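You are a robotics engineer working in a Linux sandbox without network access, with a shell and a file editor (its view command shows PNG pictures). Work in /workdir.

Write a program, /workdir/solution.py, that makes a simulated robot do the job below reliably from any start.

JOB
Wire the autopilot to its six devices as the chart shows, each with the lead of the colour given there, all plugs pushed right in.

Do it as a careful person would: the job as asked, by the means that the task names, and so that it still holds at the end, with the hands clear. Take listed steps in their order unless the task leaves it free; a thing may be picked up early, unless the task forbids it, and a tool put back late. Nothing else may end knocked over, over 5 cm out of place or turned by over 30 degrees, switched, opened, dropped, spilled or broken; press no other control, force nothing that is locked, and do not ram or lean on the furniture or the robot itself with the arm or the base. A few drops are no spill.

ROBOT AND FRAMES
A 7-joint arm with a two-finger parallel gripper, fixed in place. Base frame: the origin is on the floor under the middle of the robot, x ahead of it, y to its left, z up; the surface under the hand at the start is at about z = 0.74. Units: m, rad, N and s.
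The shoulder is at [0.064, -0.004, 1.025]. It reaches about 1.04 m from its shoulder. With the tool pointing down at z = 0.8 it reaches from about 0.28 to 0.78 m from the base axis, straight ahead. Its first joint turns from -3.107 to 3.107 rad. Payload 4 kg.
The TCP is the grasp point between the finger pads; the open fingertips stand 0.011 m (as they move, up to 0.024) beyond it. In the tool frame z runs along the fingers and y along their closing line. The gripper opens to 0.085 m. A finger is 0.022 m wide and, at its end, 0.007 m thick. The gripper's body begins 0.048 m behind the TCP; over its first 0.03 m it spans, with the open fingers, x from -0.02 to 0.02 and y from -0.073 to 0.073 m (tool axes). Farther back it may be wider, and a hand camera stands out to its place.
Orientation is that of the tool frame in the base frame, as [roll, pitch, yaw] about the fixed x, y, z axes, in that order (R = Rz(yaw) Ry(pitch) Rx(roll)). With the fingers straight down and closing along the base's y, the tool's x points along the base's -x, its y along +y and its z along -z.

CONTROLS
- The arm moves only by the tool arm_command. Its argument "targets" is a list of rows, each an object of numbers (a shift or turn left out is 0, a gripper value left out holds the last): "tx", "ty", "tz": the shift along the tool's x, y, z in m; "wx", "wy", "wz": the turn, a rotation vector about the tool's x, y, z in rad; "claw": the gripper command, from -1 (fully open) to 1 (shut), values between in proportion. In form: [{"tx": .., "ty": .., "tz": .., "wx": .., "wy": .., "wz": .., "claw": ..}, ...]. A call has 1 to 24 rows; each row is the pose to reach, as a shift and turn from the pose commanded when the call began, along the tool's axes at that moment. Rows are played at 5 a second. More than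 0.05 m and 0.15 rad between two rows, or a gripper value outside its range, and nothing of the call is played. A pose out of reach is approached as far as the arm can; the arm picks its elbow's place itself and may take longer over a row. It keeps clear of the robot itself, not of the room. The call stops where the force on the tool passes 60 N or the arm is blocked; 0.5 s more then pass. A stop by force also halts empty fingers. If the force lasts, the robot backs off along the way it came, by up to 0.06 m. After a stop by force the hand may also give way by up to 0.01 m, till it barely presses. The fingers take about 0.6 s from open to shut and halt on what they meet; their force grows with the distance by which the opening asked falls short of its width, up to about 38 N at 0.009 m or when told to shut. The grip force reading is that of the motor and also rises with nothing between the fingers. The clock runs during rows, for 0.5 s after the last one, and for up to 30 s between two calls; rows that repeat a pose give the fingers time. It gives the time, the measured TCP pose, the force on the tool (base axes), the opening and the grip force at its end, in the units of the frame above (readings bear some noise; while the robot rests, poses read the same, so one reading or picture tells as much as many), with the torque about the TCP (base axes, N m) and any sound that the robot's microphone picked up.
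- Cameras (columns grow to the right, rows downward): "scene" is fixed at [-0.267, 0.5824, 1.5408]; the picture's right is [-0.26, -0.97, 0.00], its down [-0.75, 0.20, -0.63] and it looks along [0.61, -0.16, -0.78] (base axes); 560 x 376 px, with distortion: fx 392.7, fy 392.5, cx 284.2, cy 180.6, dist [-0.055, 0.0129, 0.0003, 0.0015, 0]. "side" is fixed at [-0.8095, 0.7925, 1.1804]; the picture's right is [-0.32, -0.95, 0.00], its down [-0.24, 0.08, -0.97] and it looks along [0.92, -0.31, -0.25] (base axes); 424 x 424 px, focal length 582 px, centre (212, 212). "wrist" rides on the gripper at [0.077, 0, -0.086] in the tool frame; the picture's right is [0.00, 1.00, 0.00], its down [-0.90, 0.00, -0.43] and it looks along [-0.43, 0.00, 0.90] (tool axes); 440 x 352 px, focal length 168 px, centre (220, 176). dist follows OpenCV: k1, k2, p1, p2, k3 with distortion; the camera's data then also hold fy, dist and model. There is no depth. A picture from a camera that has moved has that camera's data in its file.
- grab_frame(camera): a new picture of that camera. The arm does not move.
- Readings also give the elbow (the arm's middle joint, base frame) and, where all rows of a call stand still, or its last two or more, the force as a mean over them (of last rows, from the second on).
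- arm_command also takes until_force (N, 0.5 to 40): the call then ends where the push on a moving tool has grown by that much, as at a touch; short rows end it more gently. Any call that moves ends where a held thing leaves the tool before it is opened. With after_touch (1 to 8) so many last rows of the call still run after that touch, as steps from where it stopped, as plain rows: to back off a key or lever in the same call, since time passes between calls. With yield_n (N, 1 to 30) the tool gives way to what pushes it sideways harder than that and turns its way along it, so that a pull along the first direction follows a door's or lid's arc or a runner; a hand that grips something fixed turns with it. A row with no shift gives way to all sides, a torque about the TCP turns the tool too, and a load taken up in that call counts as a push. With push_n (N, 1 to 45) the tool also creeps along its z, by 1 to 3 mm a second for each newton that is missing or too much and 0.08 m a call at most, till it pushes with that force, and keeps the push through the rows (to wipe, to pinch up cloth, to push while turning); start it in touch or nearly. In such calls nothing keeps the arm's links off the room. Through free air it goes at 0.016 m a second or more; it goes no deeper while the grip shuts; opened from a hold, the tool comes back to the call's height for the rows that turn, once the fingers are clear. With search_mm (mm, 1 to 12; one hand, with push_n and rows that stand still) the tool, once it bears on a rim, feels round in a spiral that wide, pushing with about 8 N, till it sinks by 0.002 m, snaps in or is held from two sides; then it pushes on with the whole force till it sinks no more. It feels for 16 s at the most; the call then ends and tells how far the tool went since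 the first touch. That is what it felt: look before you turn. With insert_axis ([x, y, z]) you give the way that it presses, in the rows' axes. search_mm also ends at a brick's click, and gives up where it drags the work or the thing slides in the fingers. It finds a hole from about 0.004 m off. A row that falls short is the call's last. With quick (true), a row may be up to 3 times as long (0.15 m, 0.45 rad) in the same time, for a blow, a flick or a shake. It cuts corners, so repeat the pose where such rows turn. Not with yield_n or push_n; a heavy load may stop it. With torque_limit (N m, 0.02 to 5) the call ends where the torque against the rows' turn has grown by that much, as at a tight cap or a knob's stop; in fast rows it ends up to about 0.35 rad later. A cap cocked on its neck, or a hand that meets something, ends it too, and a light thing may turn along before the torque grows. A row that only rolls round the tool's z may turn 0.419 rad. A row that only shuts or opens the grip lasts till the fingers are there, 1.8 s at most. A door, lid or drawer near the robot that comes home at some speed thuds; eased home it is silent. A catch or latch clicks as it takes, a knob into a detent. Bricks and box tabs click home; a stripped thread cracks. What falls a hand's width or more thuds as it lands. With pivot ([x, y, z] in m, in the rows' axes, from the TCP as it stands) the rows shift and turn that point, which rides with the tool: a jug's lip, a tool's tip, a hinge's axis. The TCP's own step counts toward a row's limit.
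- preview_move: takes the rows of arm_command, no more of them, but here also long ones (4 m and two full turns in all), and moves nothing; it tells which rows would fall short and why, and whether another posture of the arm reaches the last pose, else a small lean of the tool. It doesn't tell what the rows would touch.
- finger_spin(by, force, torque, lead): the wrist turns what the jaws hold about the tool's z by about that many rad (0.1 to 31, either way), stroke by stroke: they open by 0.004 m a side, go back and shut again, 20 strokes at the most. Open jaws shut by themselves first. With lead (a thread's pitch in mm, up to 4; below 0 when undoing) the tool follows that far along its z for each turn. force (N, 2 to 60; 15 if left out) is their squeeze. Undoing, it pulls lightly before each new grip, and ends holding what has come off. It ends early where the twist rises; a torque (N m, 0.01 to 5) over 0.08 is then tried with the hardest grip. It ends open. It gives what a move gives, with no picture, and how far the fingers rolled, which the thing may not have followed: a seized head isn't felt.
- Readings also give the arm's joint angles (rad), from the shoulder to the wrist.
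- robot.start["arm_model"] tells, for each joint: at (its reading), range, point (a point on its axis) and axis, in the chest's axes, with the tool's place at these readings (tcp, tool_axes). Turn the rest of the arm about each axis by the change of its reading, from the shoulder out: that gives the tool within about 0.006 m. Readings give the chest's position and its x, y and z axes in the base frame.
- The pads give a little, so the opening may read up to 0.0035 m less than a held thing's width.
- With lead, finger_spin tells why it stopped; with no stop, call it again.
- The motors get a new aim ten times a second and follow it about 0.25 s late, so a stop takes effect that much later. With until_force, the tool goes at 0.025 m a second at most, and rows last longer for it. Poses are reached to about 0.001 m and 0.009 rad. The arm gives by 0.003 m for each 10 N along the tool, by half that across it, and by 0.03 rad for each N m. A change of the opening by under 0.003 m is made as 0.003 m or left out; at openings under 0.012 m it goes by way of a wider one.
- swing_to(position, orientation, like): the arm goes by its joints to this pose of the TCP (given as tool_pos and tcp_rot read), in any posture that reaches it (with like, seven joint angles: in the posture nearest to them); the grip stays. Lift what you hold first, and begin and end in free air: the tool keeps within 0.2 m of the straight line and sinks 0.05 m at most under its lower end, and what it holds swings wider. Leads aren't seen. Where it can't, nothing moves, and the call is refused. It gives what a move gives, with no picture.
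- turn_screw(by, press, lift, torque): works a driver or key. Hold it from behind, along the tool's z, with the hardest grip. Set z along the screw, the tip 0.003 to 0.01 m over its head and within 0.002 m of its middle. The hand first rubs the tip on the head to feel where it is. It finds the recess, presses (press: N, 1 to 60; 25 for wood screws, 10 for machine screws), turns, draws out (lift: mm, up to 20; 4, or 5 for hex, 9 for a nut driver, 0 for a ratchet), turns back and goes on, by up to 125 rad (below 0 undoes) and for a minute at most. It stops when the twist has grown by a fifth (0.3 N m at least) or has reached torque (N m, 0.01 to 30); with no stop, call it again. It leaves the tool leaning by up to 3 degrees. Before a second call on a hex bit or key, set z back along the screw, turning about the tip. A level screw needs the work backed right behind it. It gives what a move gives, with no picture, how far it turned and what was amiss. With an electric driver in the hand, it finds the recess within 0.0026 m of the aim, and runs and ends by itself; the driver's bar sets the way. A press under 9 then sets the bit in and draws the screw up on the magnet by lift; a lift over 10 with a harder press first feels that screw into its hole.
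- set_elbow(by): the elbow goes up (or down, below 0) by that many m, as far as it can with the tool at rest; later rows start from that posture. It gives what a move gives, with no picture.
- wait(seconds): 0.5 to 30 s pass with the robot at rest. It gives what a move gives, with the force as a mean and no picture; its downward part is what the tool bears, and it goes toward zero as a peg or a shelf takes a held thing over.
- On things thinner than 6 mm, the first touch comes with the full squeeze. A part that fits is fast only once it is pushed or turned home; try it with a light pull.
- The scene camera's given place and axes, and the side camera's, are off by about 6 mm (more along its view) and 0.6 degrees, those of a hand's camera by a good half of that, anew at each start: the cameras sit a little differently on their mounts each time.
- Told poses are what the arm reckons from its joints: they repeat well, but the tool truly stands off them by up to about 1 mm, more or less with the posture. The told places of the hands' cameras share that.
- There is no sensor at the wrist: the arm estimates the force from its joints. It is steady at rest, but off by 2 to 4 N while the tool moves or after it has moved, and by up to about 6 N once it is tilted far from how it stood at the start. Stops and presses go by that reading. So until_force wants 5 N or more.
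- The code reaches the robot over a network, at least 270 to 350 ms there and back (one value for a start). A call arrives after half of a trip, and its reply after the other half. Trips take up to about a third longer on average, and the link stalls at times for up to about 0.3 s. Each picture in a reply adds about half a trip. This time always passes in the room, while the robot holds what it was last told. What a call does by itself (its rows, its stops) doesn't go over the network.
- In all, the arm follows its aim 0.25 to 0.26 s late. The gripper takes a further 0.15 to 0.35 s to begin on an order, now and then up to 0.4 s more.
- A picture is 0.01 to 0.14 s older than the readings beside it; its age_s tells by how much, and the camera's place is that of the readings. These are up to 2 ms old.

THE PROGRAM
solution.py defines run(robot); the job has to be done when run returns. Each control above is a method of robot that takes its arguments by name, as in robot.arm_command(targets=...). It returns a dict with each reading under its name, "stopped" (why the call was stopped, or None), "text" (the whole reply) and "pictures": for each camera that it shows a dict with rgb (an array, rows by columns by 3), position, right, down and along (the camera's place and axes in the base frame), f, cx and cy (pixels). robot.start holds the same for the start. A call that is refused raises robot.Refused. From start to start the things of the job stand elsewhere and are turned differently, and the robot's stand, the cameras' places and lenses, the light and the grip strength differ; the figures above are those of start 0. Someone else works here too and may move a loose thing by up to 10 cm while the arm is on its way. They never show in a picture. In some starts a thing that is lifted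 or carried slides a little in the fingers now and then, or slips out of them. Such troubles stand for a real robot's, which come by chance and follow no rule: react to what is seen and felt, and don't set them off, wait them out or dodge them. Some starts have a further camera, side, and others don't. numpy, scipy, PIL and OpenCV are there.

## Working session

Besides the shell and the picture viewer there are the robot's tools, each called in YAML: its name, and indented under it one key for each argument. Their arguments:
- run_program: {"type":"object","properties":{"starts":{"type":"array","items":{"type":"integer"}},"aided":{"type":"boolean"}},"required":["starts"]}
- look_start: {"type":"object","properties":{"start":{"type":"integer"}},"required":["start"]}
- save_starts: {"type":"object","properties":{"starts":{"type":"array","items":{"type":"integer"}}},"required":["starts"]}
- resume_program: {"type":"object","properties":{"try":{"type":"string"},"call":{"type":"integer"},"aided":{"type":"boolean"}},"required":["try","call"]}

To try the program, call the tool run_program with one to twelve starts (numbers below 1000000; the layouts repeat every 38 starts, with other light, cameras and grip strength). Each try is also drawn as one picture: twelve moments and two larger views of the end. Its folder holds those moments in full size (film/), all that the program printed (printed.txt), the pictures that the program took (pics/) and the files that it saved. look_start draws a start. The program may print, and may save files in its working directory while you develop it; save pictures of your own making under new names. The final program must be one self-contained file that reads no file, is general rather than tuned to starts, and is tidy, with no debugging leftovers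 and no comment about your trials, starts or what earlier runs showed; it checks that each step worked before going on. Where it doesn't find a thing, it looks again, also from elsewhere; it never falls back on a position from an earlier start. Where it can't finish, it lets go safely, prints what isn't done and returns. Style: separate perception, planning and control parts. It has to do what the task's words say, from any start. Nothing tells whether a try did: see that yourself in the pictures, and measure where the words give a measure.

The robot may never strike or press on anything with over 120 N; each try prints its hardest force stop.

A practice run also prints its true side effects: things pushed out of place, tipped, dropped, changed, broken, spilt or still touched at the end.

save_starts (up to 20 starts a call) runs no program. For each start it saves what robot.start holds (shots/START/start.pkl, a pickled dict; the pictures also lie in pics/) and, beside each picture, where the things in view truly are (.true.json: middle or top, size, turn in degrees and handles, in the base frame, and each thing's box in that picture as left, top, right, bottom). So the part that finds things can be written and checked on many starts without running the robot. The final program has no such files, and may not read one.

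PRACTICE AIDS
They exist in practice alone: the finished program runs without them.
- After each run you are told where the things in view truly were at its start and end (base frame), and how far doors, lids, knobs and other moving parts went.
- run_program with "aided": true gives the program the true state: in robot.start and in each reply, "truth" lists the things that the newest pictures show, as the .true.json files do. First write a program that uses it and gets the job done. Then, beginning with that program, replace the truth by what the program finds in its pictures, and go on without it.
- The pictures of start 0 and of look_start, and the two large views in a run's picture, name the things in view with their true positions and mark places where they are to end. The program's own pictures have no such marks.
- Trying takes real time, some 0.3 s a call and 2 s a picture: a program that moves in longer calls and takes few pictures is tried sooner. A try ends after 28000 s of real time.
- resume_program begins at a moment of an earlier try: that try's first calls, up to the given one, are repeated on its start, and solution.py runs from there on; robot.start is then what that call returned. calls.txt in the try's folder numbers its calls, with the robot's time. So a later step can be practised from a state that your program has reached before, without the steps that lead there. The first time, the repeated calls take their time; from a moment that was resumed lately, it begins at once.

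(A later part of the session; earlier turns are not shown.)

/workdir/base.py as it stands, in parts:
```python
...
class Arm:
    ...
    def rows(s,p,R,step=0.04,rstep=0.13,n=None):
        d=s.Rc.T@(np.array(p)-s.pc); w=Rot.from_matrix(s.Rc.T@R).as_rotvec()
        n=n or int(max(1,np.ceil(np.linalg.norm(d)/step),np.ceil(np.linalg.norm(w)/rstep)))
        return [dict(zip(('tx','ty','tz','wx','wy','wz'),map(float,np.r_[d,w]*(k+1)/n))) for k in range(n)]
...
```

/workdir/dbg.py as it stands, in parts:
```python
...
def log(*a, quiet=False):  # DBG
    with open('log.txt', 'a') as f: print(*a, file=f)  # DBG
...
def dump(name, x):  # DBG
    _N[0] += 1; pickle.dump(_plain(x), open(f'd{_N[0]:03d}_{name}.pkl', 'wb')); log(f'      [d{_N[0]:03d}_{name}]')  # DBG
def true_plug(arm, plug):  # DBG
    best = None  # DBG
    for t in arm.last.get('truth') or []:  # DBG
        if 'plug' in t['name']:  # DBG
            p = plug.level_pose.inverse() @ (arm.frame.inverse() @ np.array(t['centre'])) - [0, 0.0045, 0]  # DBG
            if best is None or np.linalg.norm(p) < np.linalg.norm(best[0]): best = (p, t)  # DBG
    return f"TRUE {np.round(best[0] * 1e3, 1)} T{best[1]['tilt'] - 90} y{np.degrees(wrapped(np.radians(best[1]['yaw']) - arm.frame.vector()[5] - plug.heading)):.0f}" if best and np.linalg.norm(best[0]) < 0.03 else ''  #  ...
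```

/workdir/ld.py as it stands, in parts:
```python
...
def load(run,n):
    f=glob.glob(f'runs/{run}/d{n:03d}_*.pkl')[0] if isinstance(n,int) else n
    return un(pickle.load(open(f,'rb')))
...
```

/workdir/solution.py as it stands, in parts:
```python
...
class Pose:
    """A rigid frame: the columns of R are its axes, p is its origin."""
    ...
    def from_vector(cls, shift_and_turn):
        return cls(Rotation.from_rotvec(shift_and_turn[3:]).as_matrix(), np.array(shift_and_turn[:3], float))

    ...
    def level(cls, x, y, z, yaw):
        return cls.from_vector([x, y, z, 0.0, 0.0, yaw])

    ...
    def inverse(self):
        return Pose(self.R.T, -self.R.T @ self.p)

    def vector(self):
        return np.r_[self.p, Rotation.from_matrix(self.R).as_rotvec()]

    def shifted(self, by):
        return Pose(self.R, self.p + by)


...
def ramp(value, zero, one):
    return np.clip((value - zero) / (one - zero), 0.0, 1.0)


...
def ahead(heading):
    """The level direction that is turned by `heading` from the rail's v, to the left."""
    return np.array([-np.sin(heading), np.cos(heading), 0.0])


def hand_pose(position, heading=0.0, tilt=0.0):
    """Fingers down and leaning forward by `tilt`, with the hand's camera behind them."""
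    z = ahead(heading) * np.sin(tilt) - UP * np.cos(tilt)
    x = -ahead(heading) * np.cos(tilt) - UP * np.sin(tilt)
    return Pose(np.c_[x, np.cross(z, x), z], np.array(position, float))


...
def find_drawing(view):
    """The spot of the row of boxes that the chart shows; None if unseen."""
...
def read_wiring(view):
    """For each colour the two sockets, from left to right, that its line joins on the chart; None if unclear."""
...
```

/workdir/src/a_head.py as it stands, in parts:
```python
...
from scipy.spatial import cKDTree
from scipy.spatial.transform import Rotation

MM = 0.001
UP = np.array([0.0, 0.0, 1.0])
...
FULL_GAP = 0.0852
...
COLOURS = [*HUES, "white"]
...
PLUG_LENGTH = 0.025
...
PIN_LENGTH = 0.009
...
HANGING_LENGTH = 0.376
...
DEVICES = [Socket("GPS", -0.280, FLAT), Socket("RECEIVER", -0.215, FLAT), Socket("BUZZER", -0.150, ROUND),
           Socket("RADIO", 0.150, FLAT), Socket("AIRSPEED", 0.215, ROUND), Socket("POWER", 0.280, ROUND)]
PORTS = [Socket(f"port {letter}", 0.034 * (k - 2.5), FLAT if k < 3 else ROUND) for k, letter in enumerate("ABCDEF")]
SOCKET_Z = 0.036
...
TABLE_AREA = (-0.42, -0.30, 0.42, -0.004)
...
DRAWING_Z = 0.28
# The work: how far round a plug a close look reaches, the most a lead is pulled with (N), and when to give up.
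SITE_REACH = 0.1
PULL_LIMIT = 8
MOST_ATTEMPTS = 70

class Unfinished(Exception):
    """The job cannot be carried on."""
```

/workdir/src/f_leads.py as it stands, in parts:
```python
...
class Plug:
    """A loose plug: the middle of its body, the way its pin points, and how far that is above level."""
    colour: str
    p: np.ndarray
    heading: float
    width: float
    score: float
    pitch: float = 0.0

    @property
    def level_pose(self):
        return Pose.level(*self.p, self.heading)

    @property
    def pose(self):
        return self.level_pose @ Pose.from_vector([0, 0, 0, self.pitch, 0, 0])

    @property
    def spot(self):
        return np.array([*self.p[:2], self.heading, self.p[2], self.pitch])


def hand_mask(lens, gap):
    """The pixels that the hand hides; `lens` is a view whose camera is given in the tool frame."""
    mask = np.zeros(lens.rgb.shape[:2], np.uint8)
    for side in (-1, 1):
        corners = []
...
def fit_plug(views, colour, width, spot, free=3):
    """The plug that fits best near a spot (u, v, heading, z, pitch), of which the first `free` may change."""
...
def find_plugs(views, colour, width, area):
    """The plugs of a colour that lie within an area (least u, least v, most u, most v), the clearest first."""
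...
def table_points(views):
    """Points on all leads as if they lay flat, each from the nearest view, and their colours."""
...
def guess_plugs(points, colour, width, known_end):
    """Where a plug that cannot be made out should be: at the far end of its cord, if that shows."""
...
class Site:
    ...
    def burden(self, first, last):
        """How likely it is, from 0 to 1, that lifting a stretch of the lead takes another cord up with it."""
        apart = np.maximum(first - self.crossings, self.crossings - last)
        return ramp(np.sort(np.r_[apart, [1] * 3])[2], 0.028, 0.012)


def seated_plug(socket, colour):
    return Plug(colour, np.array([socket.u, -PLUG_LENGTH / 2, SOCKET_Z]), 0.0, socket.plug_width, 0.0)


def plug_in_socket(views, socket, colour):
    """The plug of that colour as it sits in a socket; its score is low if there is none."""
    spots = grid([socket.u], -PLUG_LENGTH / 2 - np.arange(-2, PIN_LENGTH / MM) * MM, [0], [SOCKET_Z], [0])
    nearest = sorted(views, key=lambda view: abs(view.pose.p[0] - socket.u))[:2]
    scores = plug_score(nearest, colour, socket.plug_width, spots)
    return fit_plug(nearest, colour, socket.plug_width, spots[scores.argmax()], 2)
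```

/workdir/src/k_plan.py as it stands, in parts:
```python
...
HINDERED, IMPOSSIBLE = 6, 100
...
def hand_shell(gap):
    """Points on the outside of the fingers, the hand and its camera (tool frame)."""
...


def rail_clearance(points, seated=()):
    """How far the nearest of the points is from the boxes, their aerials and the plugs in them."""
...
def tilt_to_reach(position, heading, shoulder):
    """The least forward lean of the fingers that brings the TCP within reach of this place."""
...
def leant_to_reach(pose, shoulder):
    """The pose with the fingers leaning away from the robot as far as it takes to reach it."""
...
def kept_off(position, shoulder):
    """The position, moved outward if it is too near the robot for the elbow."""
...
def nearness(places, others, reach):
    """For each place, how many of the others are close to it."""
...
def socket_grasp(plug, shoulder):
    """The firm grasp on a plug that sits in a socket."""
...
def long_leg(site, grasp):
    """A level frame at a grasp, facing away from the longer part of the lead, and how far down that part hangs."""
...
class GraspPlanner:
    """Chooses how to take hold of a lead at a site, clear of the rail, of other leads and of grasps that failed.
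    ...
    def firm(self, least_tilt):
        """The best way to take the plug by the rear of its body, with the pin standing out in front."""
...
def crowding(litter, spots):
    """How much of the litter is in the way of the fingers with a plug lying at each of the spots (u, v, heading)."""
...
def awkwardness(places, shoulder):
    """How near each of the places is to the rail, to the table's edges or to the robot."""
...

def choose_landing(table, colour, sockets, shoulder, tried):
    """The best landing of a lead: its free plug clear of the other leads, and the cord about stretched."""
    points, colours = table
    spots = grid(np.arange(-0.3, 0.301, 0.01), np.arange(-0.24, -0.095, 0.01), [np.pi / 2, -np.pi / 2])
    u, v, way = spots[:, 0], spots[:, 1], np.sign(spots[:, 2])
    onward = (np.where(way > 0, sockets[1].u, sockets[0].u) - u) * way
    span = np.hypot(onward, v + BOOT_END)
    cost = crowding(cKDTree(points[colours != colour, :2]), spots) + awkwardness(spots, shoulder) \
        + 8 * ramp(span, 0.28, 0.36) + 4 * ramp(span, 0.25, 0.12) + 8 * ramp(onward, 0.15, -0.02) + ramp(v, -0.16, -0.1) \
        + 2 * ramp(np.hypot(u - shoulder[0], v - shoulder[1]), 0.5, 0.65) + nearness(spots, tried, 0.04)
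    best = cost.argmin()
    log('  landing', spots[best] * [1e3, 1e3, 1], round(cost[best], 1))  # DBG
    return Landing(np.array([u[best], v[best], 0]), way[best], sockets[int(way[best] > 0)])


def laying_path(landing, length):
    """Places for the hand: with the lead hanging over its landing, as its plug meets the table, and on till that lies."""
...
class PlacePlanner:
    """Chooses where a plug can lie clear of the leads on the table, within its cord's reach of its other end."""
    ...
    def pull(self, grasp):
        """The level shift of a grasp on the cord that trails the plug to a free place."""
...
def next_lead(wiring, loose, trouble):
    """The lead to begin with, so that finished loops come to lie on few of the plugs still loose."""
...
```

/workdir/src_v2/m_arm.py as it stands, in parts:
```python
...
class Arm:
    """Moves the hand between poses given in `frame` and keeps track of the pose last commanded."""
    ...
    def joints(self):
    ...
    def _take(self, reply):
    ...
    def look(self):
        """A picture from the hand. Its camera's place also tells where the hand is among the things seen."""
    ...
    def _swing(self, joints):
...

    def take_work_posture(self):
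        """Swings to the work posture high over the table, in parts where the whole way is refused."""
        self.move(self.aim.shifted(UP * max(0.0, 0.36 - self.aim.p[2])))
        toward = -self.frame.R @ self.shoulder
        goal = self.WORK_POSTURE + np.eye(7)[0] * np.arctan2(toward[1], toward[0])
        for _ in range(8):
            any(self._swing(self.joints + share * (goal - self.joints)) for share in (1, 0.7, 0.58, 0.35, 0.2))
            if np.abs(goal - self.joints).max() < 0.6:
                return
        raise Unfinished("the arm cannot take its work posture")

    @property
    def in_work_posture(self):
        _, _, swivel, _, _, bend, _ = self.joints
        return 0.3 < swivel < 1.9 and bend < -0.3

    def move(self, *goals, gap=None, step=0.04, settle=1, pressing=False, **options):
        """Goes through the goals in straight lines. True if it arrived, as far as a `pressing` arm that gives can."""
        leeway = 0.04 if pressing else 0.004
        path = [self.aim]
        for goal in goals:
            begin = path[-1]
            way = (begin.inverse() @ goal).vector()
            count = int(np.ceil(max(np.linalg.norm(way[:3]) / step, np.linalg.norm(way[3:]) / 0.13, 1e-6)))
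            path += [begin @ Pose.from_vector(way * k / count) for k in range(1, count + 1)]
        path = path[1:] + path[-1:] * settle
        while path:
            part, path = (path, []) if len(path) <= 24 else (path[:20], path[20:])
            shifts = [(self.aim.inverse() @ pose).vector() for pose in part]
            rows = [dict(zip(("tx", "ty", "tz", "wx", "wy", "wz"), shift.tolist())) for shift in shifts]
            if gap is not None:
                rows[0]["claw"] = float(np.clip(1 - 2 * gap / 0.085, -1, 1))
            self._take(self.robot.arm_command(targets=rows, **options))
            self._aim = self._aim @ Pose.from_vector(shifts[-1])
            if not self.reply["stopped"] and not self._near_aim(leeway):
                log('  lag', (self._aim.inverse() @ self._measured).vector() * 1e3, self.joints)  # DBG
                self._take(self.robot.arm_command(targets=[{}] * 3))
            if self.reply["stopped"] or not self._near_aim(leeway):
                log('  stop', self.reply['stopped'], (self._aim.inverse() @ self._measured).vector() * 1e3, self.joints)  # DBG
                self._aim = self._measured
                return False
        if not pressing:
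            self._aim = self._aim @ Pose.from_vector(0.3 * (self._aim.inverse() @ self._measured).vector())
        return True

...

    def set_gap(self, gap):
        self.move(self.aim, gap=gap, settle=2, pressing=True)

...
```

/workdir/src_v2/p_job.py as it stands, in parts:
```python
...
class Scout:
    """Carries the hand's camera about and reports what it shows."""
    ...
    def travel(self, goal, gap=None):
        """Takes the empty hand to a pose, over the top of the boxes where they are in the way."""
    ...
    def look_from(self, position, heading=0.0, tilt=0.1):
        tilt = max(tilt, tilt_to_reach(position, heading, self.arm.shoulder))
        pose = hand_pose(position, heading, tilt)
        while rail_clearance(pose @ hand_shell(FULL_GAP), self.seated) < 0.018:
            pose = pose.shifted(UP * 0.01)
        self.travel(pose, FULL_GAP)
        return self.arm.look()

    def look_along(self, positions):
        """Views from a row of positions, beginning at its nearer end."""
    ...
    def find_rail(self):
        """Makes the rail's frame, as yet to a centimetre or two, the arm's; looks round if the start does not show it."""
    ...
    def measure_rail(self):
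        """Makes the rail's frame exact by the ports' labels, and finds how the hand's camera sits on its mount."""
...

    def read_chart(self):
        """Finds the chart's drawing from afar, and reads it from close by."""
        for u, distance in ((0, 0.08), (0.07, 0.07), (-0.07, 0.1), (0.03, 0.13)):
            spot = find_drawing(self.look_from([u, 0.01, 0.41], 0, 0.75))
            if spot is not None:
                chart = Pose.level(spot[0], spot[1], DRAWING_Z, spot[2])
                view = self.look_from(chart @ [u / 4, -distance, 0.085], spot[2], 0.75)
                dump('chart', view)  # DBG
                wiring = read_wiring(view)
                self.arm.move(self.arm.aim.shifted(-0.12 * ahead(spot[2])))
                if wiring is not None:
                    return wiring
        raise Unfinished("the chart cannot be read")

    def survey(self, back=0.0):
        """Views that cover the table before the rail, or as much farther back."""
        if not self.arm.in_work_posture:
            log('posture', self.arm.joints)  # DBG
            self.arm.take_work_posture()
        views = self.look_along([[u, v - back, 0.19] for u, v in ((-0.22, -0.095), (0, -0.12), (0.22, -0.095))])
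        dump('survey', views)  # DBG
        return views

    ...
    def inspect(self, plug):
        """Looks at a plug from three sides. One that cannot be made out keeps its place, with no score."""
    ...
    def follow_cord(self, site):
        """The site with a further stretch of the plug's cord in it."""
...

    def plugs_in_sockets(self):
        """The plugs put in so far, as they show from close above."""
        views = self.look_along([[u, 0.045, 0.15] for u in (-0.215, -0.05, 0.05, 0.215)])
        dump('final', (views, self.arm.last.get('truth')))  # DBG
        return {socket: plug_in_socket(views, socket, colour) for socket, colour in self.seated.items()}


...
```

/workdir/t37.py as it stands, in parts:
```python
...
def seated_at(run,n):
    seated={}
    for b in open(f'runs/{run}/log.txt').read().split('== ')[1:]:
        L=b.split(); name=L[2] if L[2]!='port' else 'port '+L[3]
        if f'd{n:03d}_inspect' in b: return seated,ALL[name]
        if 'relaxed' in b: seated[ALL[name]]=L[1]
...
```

```bash
cd /workdir && cat > ed.py <<'E'
def sub(f,a,b,n=1):
    f='src/'+f; s=open(f).read(); assert s.count(a)>=1,(f,a); open(f,'w').write(s.replace(a,b,n))
def between(f,a,b,new):
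    f='src/'+f; s=open(f).read(); i=s.index(a); j=s.index(b,i) if b else len(s); open(f,'w').write(s[:i]+new+s[j:])
E
python3 - <<'E'
from ed import *
f='m_arm.py'
between(f,'    def take_work_posture','    @property\n    def in_work_posture','''    def take_work_posture(self):
        """Swings to the work posture high over the table, in parts where the whole way is refused."""
        self.move(self.aim.shifted(UP * max(0.0, 0.36 - self.aim.p[2])))
        toward = -self.frame.R @ self.shoulder
        goal = self.WORK_POSTURE + np.eye(7)[0] * np.arctan2(toward[1], toward[0])
        for _ in range(10):
            if not any(self._swing(self.joints + share * (goal - self.joints)) for share in (1, 0.7, 0.58, 0.35, 0.2)):
                log('refused', self.joints)  # DBG
                self._take(self.robot.set_elbow(by=-0.04))
            if np.abs(goal - self.joints).max() < 0.6:
                return
        if self.joints[5] > 0:
            raise Unfinished("the arm cannot take its work posture")

''')
between(f,'    def move(self','        while path:','''    def _path(self, goals, step, turn):
        """Poses along the straight lines through the goals, no farther apart than a step and a turn."""
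        path = [self.aim]
        for goal in goals:
            begin = path[-1]
            way = (begin.inverse() @ goal).vector()
            count = int(np.ceil(max(np.linalg.norm(way[:3]) / step, np.linalg.norm(way[3:]) / turn, 1e-6)))
            path += [begin @ Pose.from_vector(way * k / count) for k in range(1, count + 1)]
        return path[1:]

    def move(self, *goals, gap=None, step=0.04, settle=1, pressing=False, **options):
        """Goes through the goals in straight lines. True if it arrived, as far as a `pressing` arm that gives can."""
        leeway = 0.04 if pressing else 0.004
        path = self._path(goals, step, 0.13) + [goals[-1]] * settle
''')
between(f,'    def set_gap',None,'''    @property
    def strained(self):
        return np.linalg.norm(self.force) > PULL_LIMIT + 1

    def ease(self, *goals):
        """Goes through the goals slowly and bit by bit. False, with the hand a bit back, if anything holds it."""
        for pose in self._path(goals, 0.04, 0.5):
            before = self.aim
            if not self.move(pose, step=0.02, settle=0, until_force=PULL_LIMIT) or self.strained:
                log('  held back', self.pose.p * 1e3, self.force)  # DBG
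                self.move(before, pressing=True)
                return False
        return True

    def set_gap(self, gap):
        self.move(self.aim, gap=gap, settle=2, pressing=True)
''')

f='p_job.py'
sub(f,'''        tilt = max(tilt, tilt_to_reach(position, heading, self.arm.shoulder))
''','''        position = kept_off(position, self.arm.shoulder)
        tilt = max(tilt, tilt_to_reach(position, heading, self.arm.shoulder))
''')
between(f,'    def read_chart','    def survey','''    def read_chart(self):
        """Finds the chart's drawing from afar, and reads it from close by."""
        for u, distance in ((0, 0.056), (0.07, 0.05), (-0.07, 0.075), (0.03, 0.1)):
            spot = find_drawing(self.look_from([u, 0.12 - distance, 0.41], 0, 0.5))
            if spot is not None:
                chart = Pose.level(spot[0], spot[1], DRAWING_Z, spot[2])
                view = self.look_from(chart @ [u / 4, -distance, 0.076], spot[2], 0.5)
                dump('chart', view)  # DBG
                log('chart', self.arm.joints)  # DBG
                wiring = read_wiring(view)
                self.arm.move(self.arm.aim.shifted(-0.14 * ahead(spot[2])))
                if wiring is not None:
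                    return wiring
        raise Unfinished("the chart cannot be read")

''')
between(f,'    def plugs_in_sockets',None,'''    def look_into(self, sockets):
        """What the sockets, each with the colour that belongs there, show from close above."""
        places = {min((-0.215, -0.05, 0.05, 0.215), key=lambda u: abs(u - socket.u)) for socket in sockets}
        views = self.look_along([[u, 0.045, 0.15] for u in sorted(places)])
        dump('final', (views, self.arm.last.get('truth')))  # DBG
        return {socket: plug_in_socket(views, socket, colour) for socket, colour in sockets.items()}


# ---------------------------------------------------------------- control: handling a lead

class Handler:
    """The hand's single steps with a lead. `held` is always the plug's frame in the tool frame."""

    def __init__(self, arm, scout):
        self.arm, self.scout = arm, scout

    def _still_there(self, plug):
        view = self.arm.look()
        again = fit_plug([view], plug.colour, plug.width, plug.spot)
        log('  again', plug.pose.inverse() @ again.p * 1e3, round(again.heading - plug.heading, 2), round(again.score, 2))  # DBG
        dump('again', (view, plug))  # DBG
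        return again.score == 0 or (np.linalg.norm(again.p - plug.p) < 5 * MM and again.score > 0.4 * plug.score)

    def _reach_round(self, grasp, plug):
        """Brings the open fingers down round a plug or its cord. False if it has gone or something is in the way."""
        arm = self.arm
        above = grasp.pose.shifted(-0.055 * grasp.pose.R[:, 2])
        if not self.scout.travel(above.shifted(UP * 0.03), grasp.gap) or not arm.move(above):
            log('cannot reach', arm.joints)  # DBG
            return False
        if grasp.along is None and plug.score and not self._still_there(plug):
            return False
        if not arm.move(grasp.pose, until_force=9) and arm.pose.p[2] - grasp.pose.p[2] > 1.5 * MM:
            log('  touched', (arm.pose.p - grasp.pose.p) * 1e3)  # DBG
            arm.move(above)
            return False
        return True

    def _holds(self, width):
        return abs(self.arm.gap - width + 0.3 * MM) < 1.5 * MM

    def grip(self, grasp, plug):
        """Takes hold of a plug or its cord; gives `held`, or None if it is not in hand as the grasp means it to be."""
        arm = self.arm
        if not self._reach_round(grasp, plug):
            return None
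        arm.set_gap(0.0)
        log('  gap', arm.gap)  # DBG
        if not (self._holds(plug.width) if grasp.firm else arm.gap > 1.4 * MM):
            self.let_go(max(grasp.gap, arm.gap + 4 * MM))
            return None
        return Pose(grasp.pose.R.T @ plug.pose.R, (arm.pose.inverse() @ plug.p) * [1, not grasp.firm, 1])

    def let_go(self, gap=None):
        arm = self.arm
        arm.set_gap(gap or max(arm.gap + 0.01, 0.018))
        arm.ease(arm.aim.shifted(-0.06 * arm.aim.R[:, 2]))

    def lift(self, height):
        """Lifts the gripped plug and takes it clear of the rail, so that the hand can turn."""
        up = self.arm.aim.shifted(-self.arm.aim.R[:, 2] * height)
        return self.arm.ease(up, up.shifted([0, min(0, -0.09 - up.p[1]) * ramp(abs(up.R[1, 1]), 0.05, 0.3), 0]))

    def relay(self, leg, length, landing):
        """Lifts the gripped lead out from under all others and lays its long leg down on top of them.

        `leg` is that leg's frame at the grasp. False, with the lead put back, if something holds it.
        """
        arm, start = self.arm, self.arm.aim
        laying = [Pose.level(*place, -landing.way * np.pi / 2) @ leg.inverse() @ start
                  for place in laying_path(landing, length)]
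        top = hand_pose([start.p[0], min(start.p[1], -0.15), HANGING_LENGTH + 0.06], 0, 0.1)
        rise, top, over, *laying = (leant_to_reach(pose, arm.shoulder) for pose in (start.shifted(UP * 0.16), top, *laying))
        if arm.ease(start.shifted(-0.03 * start.R[:, 2]), rise, top, over):
            log('  over', arm.joints)  # DBG
            if arm.move(over, settle=8) and arm.move(*laying, step=0.02):
                return True
        back = start.shifted(UP * 0.008)
        arm.ease(*([top, rise] if arm.aim.p[2] > rise.p[2] else []), back)
        log('  put back')  # DBG
        self.let_go()
        return False

    def set_down(self, landing, length):
        """Lays the rest of a lead down after its long leg, and lets go."""
        arm = self.arm
        u = np.clip(landing.p[0] + landing.way * 0.8 * length, -0.26, 0.26)
        arm.move(leant_to_reach(Pose(arm.aim.R, np.array([u, landing.p[1], 0.04])), arm.shoulder), until_force=7)
        self.let_go()

    def lay_down(self, held, spot):
        """Lays the held plug down in a level frame, drawing it backward at the last so that it lies straight."""
        arm = self.arm
        down = (spot @ held.inverse()).shifted(UP * 2 * MM + 0.012 * spot.R[:, 1])
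        if not arm.ease(down.shifted(UP * np.clip(arm.aim.p[2] - down.p[2], 0.03, 0.06))):
            down = arm.aim.shifted(UP * min(0, down.p[2] - arm.aim.p[2]))
        if rail_clearance(down @ hand_shell(0.03), self.scout.seated) > 2 * MM:
            arm.move(down, until_force=7)
            arm.ease(arm.aim.shifted(UP * 0.5 * MM - 0.012 * spot.R[:, 1]))
        self.let_go()

    def trail(self, shift):
        """Draws the gripped cord along just above the table, and lets go."""
        arm, lift = self.arm, UP * 0.012
        log('  pull', shift * 1e3)  # DBG
        arm.ease(arm.aim.shifted(lift), arm.aim.shifted(lift + shift))
        self.let_go()

    def _lined_up(self, held, u, depth, up=0.0):
        """The hand's pose with the held plug's pin so deep in a socket at u."""
        return Pose.level(u, depth - PIN_LENGTH - PLUG_LENGTH / 2, SOCKET_Z + up, 0) @ held.inverse()

    def carry(self, held, socket):
        """Brings the lifted plug before its socket. True if it came there freely and is still in hand."""
        before = self._lined_up(held, socket.u, -0.008)
        ok = self.arm.ease(before.shifted([0, -0.03, 0.03]), before.shifted(UP * 0.015), before)
        log('  carried', ok, self.arm.force, self.arm.gap)  # DBG
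        return ok and self._holds(socket.plug_width)

    def _push(self, held, u, up):
        """Aims the held plug ever deeper, the arm acting as a spring, while it goes in. True if it snapped home."""
        arm = self.arm
        arm.heard = ""
        for aim, least in ((6, -9), (11, 0.8), (23, 2.5), (31, 2.5), (36, 2.5)):
            arm.move(self._lined_up(held, u, aim * MM, up), pressing=True, step=0.004)
            depth = (arm.pose @ held @ [0, PLUG_LENGTH / 2 + PIN_LENGTH, 0])[1]
            log('   push', aim, (arm.pose @ held @ [0, PLUG_LENGTH / 2 + PIN_LENGTH, 0] - [u, 0, SOCKET_Z]) * 1e3, 'F', arm.force, arm.heard)  # DBG
            if "snap" in arm.heard or arm.reply["stopped"] or depth < least * MM:
                break
        return "snap" in arm.heard

    def _leave_in(self, width):
        self.arm.move(self.arm.pose.shifted([0, 1 * MM, 0]), pressing=True)
        self.let_go(width + 7 * MM)

    def insert(self, held, socket):
        """Pushes the held plug home, trying round its socket's middle, and lets go. False, with it drawn out, if in vain."""
        arm = self.arm
        dump('before', (arm.look(), held, arm.pose, socket, arm.last.get('truth')))  # DBG
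        log('  before', true_plug(arm, Plug('', (arm.pose @ held).p, 0, 0, 0)), (arm.pose @ held @ [0, PLUG_LENGTH / 2 + PIN_LENGTH, 0] - [socket.u, 0, SOCKET_Z]) * 1e3)  # DBG
        for aside, up in np.array([(0, 0), (0, 2), (0, -2), (0, 4), (1.8, 0), (-1.8, 0)]) * MM:
            arm.move(self._lined_up(held, socket.u + aside, -0.008, up))
            if self._push(held, socket.u + aside, up):
                self._leave_in(socket.plug_width)
                log('  relaxed')  # DBG
                return True
            arm.move(self._lined_up(held, socket.u + aside, -0.016, up), pressing=True, step=0.008)
            if arm.strained or not self._holds(socket.plug_width):
                break
        arm.ease(arm.aim.shifted([0, -0.03, 0.02]))
        return False

    def press_home(self, plug):
        """Feels for a plug in its socket and pushes it right in. Whether one is there; None if it is out of reach."""
        arm, grasp = self.arm, socket_grasp(plug, self.arm.shoulder)
        if not self._reach_round(grasp, plug):
            return None
        arm.set_gap(0.0)
        there = self._holds(plug.width)
        log('  press', there, arm.gap)  # DBG
        if there:
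            arm.move(arm.aim.shifted([0, 0.018 - PLUG_LENGTH / 2 - plug.p[1], 0]), pressing=True, step=0.004)
        self._leave_in(plug.width)
        return there

    def unplug(self, plug):
        """Draws a plug out of its socket; gives `held`, or None if it stays in."""
        arm = self.arm
        held = self.grip(socket_grasp(plug, arm.shoulder), plug)
        if held is None:
            return None
        arm.move(arm.aim.shifted([0, -0.03, 0]), pressing=True, step=0.006)
        log('  unplug', arm.force, arm.gap)  # DBG
        if arm.strained or not self._holds(plug.width):
            self._leave_in(plug.width)
            return None
        return held


# ---------------------------------------------------------------- control: the job

class Wirer:
    """Finds the rail, reads the chart and wires one lead after another.

    Each lead is first lifted clear and laid on top of the others, so that it cannot catch in them.
    """

    def __init__(self, robot):
        self.arm = Arm(robot)
        self.wiring, self.seated, self.loose = {}, {}, {}
        self.table = self.on_top = None
        self.scout = Scout(self.arm, self.seated)
        self.handler = Handler(self.arm, self.scout)
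        self.tried = {colour: [] for colour in COLOURS}
        self.landed, self.pressed = [], set()

    @property
    def colour_of(self):
        return {socket: colour for colour, sockets in self.wiring.items() for socket in sockets}

    def open_sockets(self, colour):
        return [socket for socket in self.wiring[colour] if socket not in self.seated]

    def tied_at(self, colour):
        """Where a lead's cord leaves its socket, or the middle of the table if it is in none."""
        ends = [[socket.u, -PLUG_LENGTH, 0] for socket in self.wiring[colour] if socket in self.seated]
        return np.array(ends[0] if ends else [0, -0.15, 0])

    def feel_socket(self, socket, seen):
        """Settles by touch whether a socket holds its plug, which is then pushed right in."""
        plug = seen if seen.score > SEEN_IN_SOCKET else seated_plug(socket, seen.colour)
        there = self.handler.press_home(plug)
        log('! felt', socket.name, round(seen.score, 2), there)  # DBG
        if there:
            self.seated[socket] = plug.colour
            self.pressed.add(socket)
        elif there is not None:
            self.seated.pop(socket, None)

    def check_sockets(self, views):
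        """Looks more closely at any socket that the views show otherwise than it was left."""
        scores = {socket: plug_in_socket(views, socket, colour).score for socket, colour in self.colour_of.items()}
        log('  sockets', [round(scores[s], 2) for s in scores if s in self.seated], [round(scores[s], 2) for s in scores if s not in self.seated])  # DBG
        for socket, score in scores.items():
            if score < 0.38 if socket in self.seated else score > 0.55:
                seen = self.scout.look_into({socket: self.colour_of[socket]})[socket]
                log('! doubt', socket.name, round(score, 2), round(seen.score, 2))  # DBG
                if (seen.score > SEEN_IN_SOCKET) != (socket in self.seated):
                    self.feel_socket(socket, seen)

    def take_stock(self):
        """Checks the plugs put in so far and finds the loose ones, looking farther back for any that is missed."""
        views = self.scout.survey()
        self.check_sockets(views)
        self.loose = self.loose_plugs(views)
        if not all(self.loose.values()):
            views += self.scout.survey(back=0.08)
            self.loose = self.loose_plugs(views)
        self.table = points, colours = table_points(views)
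        for colour, plugs in self.loose.items():
            width = self.wiring[colour][0].plug_width
            self.loose[colour] = plugs or guess_plugs(points[colours == colour], colour, width, self.tied_at(colour))
            log('  ', colour, [(p.p[:2] * 1e3, round(p.heading, 2), round(p.score, 2)) for p in self.loose[colour]])  # DBG

    def loose_plugs(self, views):
        loose = {}
        for colour, sockets in self.wiring.items():
            if self.open_sockets(colour):
                plugs = find_plugs(views, colour, sockets[0].plug_width, TABLE_AREA)
                plugs = [plug for plug in plugs if plug.score > 0.4 + 0.05 * nearness(plug.p, self.tried[colour], 0.03)]
                loose[colour] = plugs[:len(self.open_sockets(colour))]
        return loose

    def choose(self):
        """The lead to work on: one that is begun is finished first."""
        begun = [colour for colour in self.loose if len(self.open_sockets(colour)) == 1]
        if begun:
            return self.on_top if self.on_top in begun else begun[0]
        loose = {colour: plugs for colour, plugs in self.loose.items() if plugs}
        if not loose:
            raise Unfinished("no more leads can be found")
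        return next_lead(self.wiring, loose, {colour: len(self.tried[colour]) // 4 for colour in loose})

    def plan_grasp(self, colour, socket):
        """Looks at a lead's loose plugs, and along its cord where need be; gives a site and the grasp to use there."""
        tried, options = self.tried[colour], []

        def planner(site):
            return GraspPlanner(site, self.seated, tried, colour == self.on_top)

        def best():
            return min(options, key=lambda option: option[1].cost + (not option[1].firm) * (2 + 0.5 * len(tried)))

        least_tilt = tilt_to_reach([socket.u, -0.02, 0.055], 0, self.arm.shoulder)
        for plug in most_promising_first(self.loose[colour], self.table, self.arm.shoulder, tried):
            site = self.scout.inspect(plug)
            options.append((site, planner(site).firm(least_tilt)))
            log('grasp', round(options[-1][1].cost, 1), 'burden', site.burden(-1, 0))  # DBG
            if options[-1][1].cost < 3:
                return options[-1]
            options += [(site, grasp) for grasp in planner(site).loose()]
        for _ in range(2):
            if site.cord and best()[1].cost > HINDERED:
                site = self.scout.follow_cord(site)
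                options += [(site, grasp) for grasp in planner(site).loose()]
        return best()

    def take_hold(self, colour, socket):
        """Grips a lead as well as it lets itself be gripped: the site, the grasp, and `held` or None."""
        site, grasp = self.plan_grasp(colour, socket)
        self.tried[colour].append(grasp.tips)
        log('take', 'firm' if grasp.firm else f'body{(site.plug.pose.inverse() @ grasp.tips)[1] * -1e3:.0f}' if grasp.along is None else f'cord{grasp.along * 1e3:.0f}', round(grasp.cost, 1))  # DBG
        return site, grasp, self.handler.grip(grasp, site.plug) if grasp.cost < IMPOSSIBLE else None

    def places(self, plug, other_end):
        points, colours = self.table
        litter = points[(colours != plug.colour) | (np.linalg.norm(points - plug.p, axis=1) > 0.09)]
        return PlacePlanner(plug, litter, other_end, self.arm.shoulder, self.tried[plug.colour])

    def landing(self, colour):
        return choose_landing(self.table, colour, self.wiring[colour], self.arm.shoulder, self.landed)

    def relay(self, colour, leg, length, landing):
        if not self.handler.relay(leg, length, landing):
            return False
        self.landed = [landing.p, *self.landed * (colour == self.on_top)]
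        self.on_top = colour
        return True

    def plug_in(self, plug, held, socket, other_end):
        """Puts the lifted plug into its socket, or else down at a free place."""
        handler = self.handler
        if handler.carry(held, socket) and handler.insert(held, socket):
            self.seated[socket] = plug.colour
            self.pressed.discard(socket)
            self.tried[plug.colour].clear()
        else:
            handler.lay_down(held, self.places(plug, other_end).spot((self.arm.aim @ held).p + [0, -0.03, 0]))

    def begin_lead(self, colour):
        """Lays a loose lead on top of the others, and puts in the plug that it is held by if the grip is firm."""
        landing = self.landing(colour)
        site, grasp, held = self.take_hold(colour, landing.socket)
        if held is None:
            return
        leg, length = long_leg(site, grasp)
        if not self.relay(colour, leg, length, landing):
            return
        if grasp.firm:
            self.plug_in(site.plug, held, landing.socket, landing.p)
        else:
            self.handler.set_down(landing, length)

    def finish_lead(self, colour):
        """Puts a lead's second plug in, or at least moves it to where it can be gripped firmly."""
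        handler, (socket,) = self.handler, self.open_sockets(colour)
        site, grasp, held = self.take_hold(colour, socket)
        if held is None:
            return
        plug, places = site.plug, self.places(site.plug, self.tied_at(colour))
        if not grasp.carries_plug:
            handler.trail(places.pull(grasp))
        elif handler.lift(0.06) and grasp.firm:
            self.plug_in(plug, held, socket, self.tied_at(colour))
        else:
            log('  to', places.spot(plug.p).vector()[[0, 1, 5]] * 1e3)  # DBG
            handler.lay_down(held @ plug.pose.inverse() @ plug.level_pose, places.spot(plug.p))

    def redo_lead(self, colour):
        """Draws out the one plug that is in, and begins the lead anew from there."""
        socket, = (socket for socket in self.wiring[colour] if socket in self.seated)
        plug, landing = seated_plug(socket, colour), self.landing(colour)
        self.tried[colour].append(plug.p)
        held = self.handler.unplug(plug)
        if held is None:
            return
        del self.seated[socket]
        if self.relay(colour, self.arm.aim @ held, HANGING_LENGTH, landing):
            self.plug_in(plug, held, landing.socket, landing.p)

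    def all_home(self):
        """Looks closely at all the plugs and presses on any that is doubtful. True if none is."""
        plugs = self.scout.look_into(self.seated)
        log('final', {s.name[-3:]: (round(p.p[1] * 1e3 + 12.5, 1), round(p.score, 2)) for s, p in plugs.items()})  # DBG
        doubtful = [socket for socket in standing_out(plugs) if socket not in self.pressed]
        for socket in doubtful:
            self.pressed.add(socket)
            self.feel_socket(socket, plugs[socket])
        return not doubtful

    def work(self):
        self.scout.find_rail()
        self.arm.take_work_posture()
        self.wiring = self.scout.read_chart()
        log('wiring', {c: [s.name for s in ss] for c, ss in self.wiring.items()})  # DBG
        self.arm.take_work_posture()
        self.scout.measure_rail()
        for attempt in range(MOST_ATTEMPTS):
            self.take_stock()
            if not self.loose:
                if self.all_home():
                    print('attempts', attempt)  # DBG
                    return
                continue
            colour = self.choose()
            log(f'== {self.arm.reply["t"]:.0f}s', colour, len(self.open_sockets(colour)), len(self.tried[colour]))  # DBG
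            if len(self.open_sockets(colour)) == 2:
                self.begin_lead(colour)
            elif self.loose[colour] and len(self.tried[colour]) % 5 < 4:
                self.finish_lead(colour)
            else:
                self.redo_lead(colour)
            if attempt - len(self.seated) > 18: break  # DBG
        raise Unfinished("too many attempts failed")

    def withdraw(self):
        """Opens the fingers and lifts the hand clear."""
        arm = self.arm
        if arm.gap < FULL_GAP - 0.01:
            self.handler.let_go()
        arm.move(arm.aim.shifted(UP * 0.08))


def run(robot):
    wirer = Wirer(robot)
    try:
        wirer.work()
    except (Unfinished, robot.Refused) as trouble:
        missing = [socket.name for socket in DEVICES + PORTS if socket not in wirer.seated]
        print(f"Not done: {trouble}. Still without a plug: {', '.join(missing) or 'none'}.")
    wirer.withdraw()
''')
sub('a_head.py','''SITE_REACH = 0.1
''','''SITE_REACH = 0.1
SEEN_IN_SOCKET = 0.5
''')
sub('f_leads.py','''    return fit_plug(nearest, colour, socket.plug_width, spots[scores.argmax()], 2)
''','''    return fit_plug(nearest, colour, socket.plug_width, spots[scores.argmax()], 2)


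def standing_out(plugs):
    """The sockets whose plug does not show well, or stands out of the line that the others make."""
    u, v = np.array([plug.p[:2] for plug in plugs.values()]).T
    proud = np.polyval(siegelslopes(v, u), u) - v
    return [socket for (socket, plug), out in zip(plugs.items(), proud) if out > 2.2 * MM or plug.score < SEEN_IN_SOCKET]
''')
sub('a_head.py','''from scipy.spatial.transform import Rotation
''','''from scipy.spatial.transform import Rotation
from scipy.stats import siegelslopes
''')
sub('k_plan.py','''def choose_landing(''','''def most_promising_first(plugs, table, shoulder, tried):
    """A lead's plugs in the order of how freely they seem to lie."""
    points, colours = table
    spots = np.array([plug.spot[:3] for plug in plugs])
    cost = crowding(cKDTree(points[colours != plugs[0].colour, :2]), spots) + awkwardness(spots, shoulder) \\
        + 2 * nearness(spots, tried, 0.02)
    return [plugs[k] for k in np.argsort(cost)]


def choose_landing(''')
E
./mk.sh dbg.py && python3 - <<'E'
from ld import *
import solution
for run in ('016_start0','016_start5','016_start12','016_start17','016_start22'):
    f=sorted(glob.glob(f'runs/{run}/d*_final.pkl'))[-1]; views,_=load(run,f)
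    S={s.name:s for s in DEVICES+PORTS}
    W=dict(blue=['GPS','port A'],yellow=['RECEIVER','port C'],white=['BUZZER','port D'],green=['port B','RADIO'],orange=['port F','AIRSPEED'],red=['port E','POWER'])
    plugs={S[n]:plug_in_socket(views,S[n],c) for c,ns in W.items() for n in ns}
    u,v=np.array([p.p[:2] for p in plugs.values()]).T
    print(run,(np.polyval(siegelslopes(v,u),u)-v)*1e3,[s.name for s in standing_out(plugs)])
E
```

```text
016_start0 [ 0.08  0.14 -0.24 -0.4   1.    1.19 -0.59 -0.29  0.01  0.86 -0.22 -0.01] []
016_start5 [ 0.18 -0.   -0.36  0.    0.96  1.3  -0.73  0.28 -0.84  2.23 -0.1  -0.02] ['AIRSPEED']
016_start12 [ 0.89  0.42 -0.09  0.   -0.    1.27 -0.41  2.57 -0.66  1.58 -0.36 -0.43] ['RADIO']
016_start17 [ 0.06 -0.64 -0.64 -0.11  1.22  0.64  0.66 -0.01 -1.26  1.71 -0.84  0.01] []
016_start22 [ 0.96 -0.22  0.03 -0.15  1.41  1.69 -0.37 -0.03  0.1   1.53 -0.45 -0.16] []
```

```bash
cd /workdir && cat > lg.py <<'E'
import sys,re,glob
# usage: lg.py RUN|NNN [all|f|codes] [t0 t1]
runs=[sys.argv[1]] if '_' in sys.argv[1] else [r[5:] for r in sorted(glob.glob(f'runs/{sys.argv[1]}_*'))]
mode=sys.argv[2] if len(sys.argv)>2 else ''
lo=float(sys.argv[3]) if len(sys.argv)>3 else 0
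hi=float(sys.argv[4]) if len(sys.argv)>4 else 1e9
def nums(l): return [float(x) for x in re.findall(r'-?\d+\.?\d*(?:e[-+]?\d+)?',l)]
def v(x,d=0): return ','.join(f'{a:.{d}f}' for a in x)
for run in runs:
    t=open(f'runs/{run}/log.txt').read(); B=t.split('== ')[1:]; codes=''; rows=[]
    for b in B:
        L=b.splitlines(); ok='relaxed' in b; h=L[0].split()
        out=[f"{h[0]} {h[1]}{'AB'[h[2]=='1']}"]
        tries=b.count('   push 6 ')
        code=('U' if 'unplug' in b else '.' if tries==1 else str(tries)) if ok else 'I' if '   push' in b else 'C' if 'carried' in b else 'B' if 'put back' in b else 'r' if '  over' in b else 't' if 'touched' in b else 'a' if '  to [' in b else 'p' if '  pull' in b else 'u' if 'unplug' in b else 'e' if '  gap 0.0\n' in b else 'g' if '  gap' in b else 'R' if 'cannot reach' in b else 'm' if 'again' in b else 'x'
        codes+=code; last=None
        for l in L[1:]:
            s=l.strip(); n=nums(s); T=s[s.index('TRUE'):] if 'TRUE' in s else ''
            if T: k=nums(T); T=f' true({v(k[:3])} T{k[3]:.0f} y{k[4]:.0f})'
            if '_inspect]' in s: out.append(f'#{int(s[2:5])}')
            elif s.startswith('inspect'): out.append(f'{v(n[:3])} h{n[3]:.1f}'+(f' p{n[4]*57.3:.0f}' if abs(n[4])>.02 else '')+(f' s{n[5]:.2f}' if n[5]<.6 else '')+(T if T and (code!='.' or abs(k[4])>9) else ''))
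            elif s.startswith('landing'): out.append(f'L({v(n[:2])} {"><"[n[2]<0]} c{n[3]:.1f})')
            elif s.startswith('grasp'): out.append(f'f{n[0]:.1f}'+(f' b{n[1]:.1f}' if n[1] else ''))
            elif s.startswith('take'):
                if 'firm' not in s or n[-1]>=3: out.append(s[5:])
            elif s.startswith('again'):
                if code=='m': out.append(f'again {v(n[:2])} s{n[-1]}')
            elif s.startswith('gap'):
                if not ok: out.append(f'gap{n[0]*1e3:.1f}')
            elif s.startswith('to ['): out.append(f'to {v(n[:2])} h{n[2]/1e3:.1f}')
            elif s.startswith('pull'): out.append(f'pull {v(n[:2])}')
            elif s.startswith('push'):
                if code!='.': out.append(('| ' if n[0]==6 else '')+f'{n[2]:.1f}/{-n[5]:.0f}')
            elif s.startswith('before'):
                if code!='.': out.append('before'+T)
            elif s.startswith('carried'):
                if 'False' in s or code=='C': out.append(f'carried {s.split()[1]} gap{n[-1]*1e3:.1f}')
            elif s.startswith('stop'): out.append('F' if 'as was asked' in s else 'STOP:'+s[5:65])
            elif s.startswith('held back'): out.append(f'HELD {v(n[:3])} F{v(n[3:6])}')
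            elif s.startswith('touched'): out.append(f'touched {n[2]:.0f}')
            elif s.startswith('~'):
                if s.count('snap')!=1 or 'pop' in s or 'thud' in s: out.append(s[10:].replace("']",'').replace(' False',''))
            elif s.startswith(('!','cannot','posture','lag','put back','unplug','press','refused')): out.append(s[:36])
            elif 'follow' in s: out.append('follow')
        special=any(o.startswith(('!','HELD','lag','STOP','posture')) or 'pop' in o or 'thud' in o for o in out)
        if lo<=float(h[0][:-1])<=hi and (mode=='all' or (mode=='f' and (code!='.' or special)) or (mode not in('','all','f') and (code in mode or (special and '!' in mode)))): rows.append(' '.join(out)+(' OK' if ok else ''))
    print(run,codes,B[-1].split()[0] if B else '',open(f'runs/{run}/printed.txt').read().strip()[-90:].replace('\n',' '))
    for r in rows: print('  ',r)
E
```

```text
(no output)
```

run_program:
  starts: [4,9,31]
  aided: true

```text
start 4: the program ran to its end; ended at 1607 s after 876 calls; force stops 0; side effects: ap yellow lead a on the floor; ap yellow lead b on the floor; picture: runs/019_start4/film.png
truly, at the start (base frame, m): blue lead middle [0.216, 0.497, 0.743]; blue plug middle [0.288, 0.587, 0.746], turned -31.0 degrees; blue plug middle [0.251, 0.607, 0.746], turned -28.0 degrees; yellow lead middle [0.347, 0.409, 0.743]; yellow plug middle [0.43, 0.454, 0.746], turned -83.0 degrees; yellow plug middle [0.425, 0.496, 0.746], turned -83.0 degrees; white lead middle [0.114, 0.557, 0.742]; white plug middle [0.207, 0.625, 0.746], turned -43.0 degrees; white plug middle [0.177, 0.654, 0.746], turned -43.0 degrees; green lead middle [0.549, 0.181, 0.742]; green plug middle [0.558, 0.295, 0.746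], turned -15.0 degrees; green plug middle [0.599, 0.284, 0.746], turned -16.0 degrees; orange lead middle [0.228, 0.427, 0.743]; orange plug middle [0.328, 0.486, 0.746], turned -67.0 degrees; orange plug middle [0.341, 0.446, 0.746], turned -71.0 degrees; red lead middle [0.298, 0.331, 0.743]
truly, at the end (base frame, m): blue lead middle [0.205, 0.589, 0.756]; blue plug middle [0.344, 0.592, 0.776], turned -46.0 degrees; blue plug middle [0.206, 0.73, 0.776], turned -44.0 degrees; yellow lead middle [-0.3, 0.474, 0.006]; yellow plug middle [-0.262, 0.651, 0.01], turned -153.0 degrees; yellow plug middle [-0.276, 0.294, 0.006], turned 47.0 degrees; white lead middle [0.292, 0.51, 0.767]; white plug middle [0.298, 0.638, 0.776], turned -45.0 degrees; white plug middle [0.416, 0.52, 0.776], turned 135.0 degrees; green lead middle [0.382, 0.446, 0.769]; green plug middle [0.51, 0.426, 0.776], turned -45.0 degrees; green plug middle [0.368, 0.568, 0.776], turned 135.0 degrees; orange lead middle [0.434, 0.352, 0.754]; orange plug middle [0.465, 0.472, 0.776], turned -45.0 degrees; orange plug middle [0.556, 0.38, 0.776], turned -45.0 degrees; red lead middle [0.456, 0.367, 0.767]
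Not done: no more leads can be found. Still without a plug: RECEIVER, port C.

start 9: the program ran to its end; ended at 2133 s after 1309 calls; force stops 0; side effects: ap yellow lead b on the floor; ap white lead a on the floor; ap white lead b on the floor; ap green lead a on the floor; ap green lead b on the floor; picture: runs/019_start9/film.png
truly, at the start (base frame, m): blue lead middle [0.152, 0.52, 0.743]; blue plug middle [0.233, 0.606, 0.746], turned -38.0 degrees; blue plug middle [0.194, 0.624, 0.746], turned -32.0 degrees; yellow lead middle [0.303, 0.327, 0.742]; yellow plug middle [0.382, 0.411, 0.746], turned -33.0 degrees; yellow plug middle [0.346, 0.433, 0.746], turned -33.0 degrees; white lead middle [0.012, 0.658, 0.741]; white plug middle [0.128, 0.659, 0.746], turned -79.0 degrees; white plug middle [0.12, 0.7, 0.746], turned -79.0 degrees; green lead middle [0.475, 0.171, 0.742]; green plug middle [0.538, 0.268, 0.746], turned -44.0 degrees; green plug middle [0.568, 0.239, 0.746], turned -44.0 degrees; orange lead middle [0.182, 0.493, 0.743]; orange plug middle [0.277, 0.557, 0.746], turned -64.0 degrees; orange plug middle [0.295, 0.521, 0.746], turned -68.0 degrees; red lead middle [0.32, 0.216, 0.742]
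truly, at the end (base frame, m): blue lead middle [0.169, 0.555, 0.756]; blue plug middle [0.309, 0.557, 0.776], turned -45.0 degrees; blue plug middle [0.171, 0.694, 0.776], turned -45.0 degrees; yellow lead middle [0.268, 0.082, 0.057]; yellow plug middle [0.233, -0.042, 0.054], turned 174.0 degrees; yellow plug middle [0.324, 0.125, 0.006], turned -160.0 degrees; white lead middle [-0.101, 0.619, 0.003]; white plug middle [-0.223, 0.697, 0.006], turned 70.0 degrees; white plug middle [-0.182, 0.507, 0.007], turned 122.0 degrees; green lead middle [0.141, 0.353, 0.003]; green plug middle [0.11, 0.229, 0.025], turned -25.0 degrees; green plug middle [0.219, 0.278, 0.007], turned 18.0 degrees; orange lead middle [0.405, 0.312, 0.755]; orange plug middle [0.429, 0.436, 0.776], turned -45.0 degrees; orange plug middle [0.521, 0.344, 0.777], turned -45.0 degrees; red lead middle [0.419, 0.314, 0.755]
Not done: too many attempts failed. Still without a plug: RECEIVER, BUZZER, RADIO, port B, port C, port D.

start 31: the program ran to its end; ended at 1908 s after 1028 calls; force stops 0; side effects: none; picture: runs/019_start31/film.png
truly, at the start (base frame, m): blue lead middle [0.421, 0.3, 0.742]; blue plug middle [0.526, 0.252, 0.746], turned -103.0 degrees; blue plug middle [0.535, 0.293, 0.746], turned -103.0 degrees; yellow lead middle [0.437, 0.0, 0.743]; yellow plug middle [0.539, 0.054, 0.746], turned -52.0 degrees; yellow plug middle [0.513, 0.087, 0.746], turned -52.0 degrees; white lead middle [0.434, 0.393, 0.742]; white plug middle [0.549, 0.394, 0.746], turned -79.0 degrees; white plug middle [0.542, 0.435, 0.746], turned -79.0 degrees; green lead middle [0.373, -0.115, 0.742]; green plug middle [0.483, -0.08, 0.746], turned -83.0 degrees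; green plug middle [0.488, -0.121, 0.746], turned -83.0 degrees; orange lead middle [0.396, 0.231, 0.742]; orange plug middle [0.503, 0.187, 0.746], turned -124.0 degrees; orange plug middle [0.48, 0.152, 0.746], turned -124.0 degrees; red lead middle [0.424, -0.013, 0.744]
truly, at the end (base frame, m): blue lead middle [0.482, 0.316, 0.769]; blue plug middle [0.562, 0.42, 0.776], turned -88.0 degrees; blue plug middle [0.562, 0.225, 0.776], turned 88.0 degrees; yellow lead middle [0.463, 0.266, 0.759]; yellow plug middle [0.562, 0.157, 0.776], turned -90.0 degrees; yellow plug middle [0.562, 0.355, 0.777], turned -90.0 degrees; white lead middle [0.493, 0.223, 0.784]; white plug middle [0.562, 0.123, 0.776], turned 90.0 degrees; white plug middle [0.562, 0.29, 0.776], turned 106.0 degrees; green lead middle [0.463, 0.091, 0.756]; green plug middle [0.562, 0.191, 0.776], turned -91.0 degrees; green plug middle [0.561, -0.01, 0.776], turned -93.0 degrees; orange lead middle [0.455, -0.005, 0.755]; orange plug middle [0.562, 0.055, 0.776], turned -90.0 degrees; orange plug middle [0.562, -0.075, 0.776], turned -90.0 degrees; red lead middle [0.469, -0.024, 0.763]
attempts 20
```

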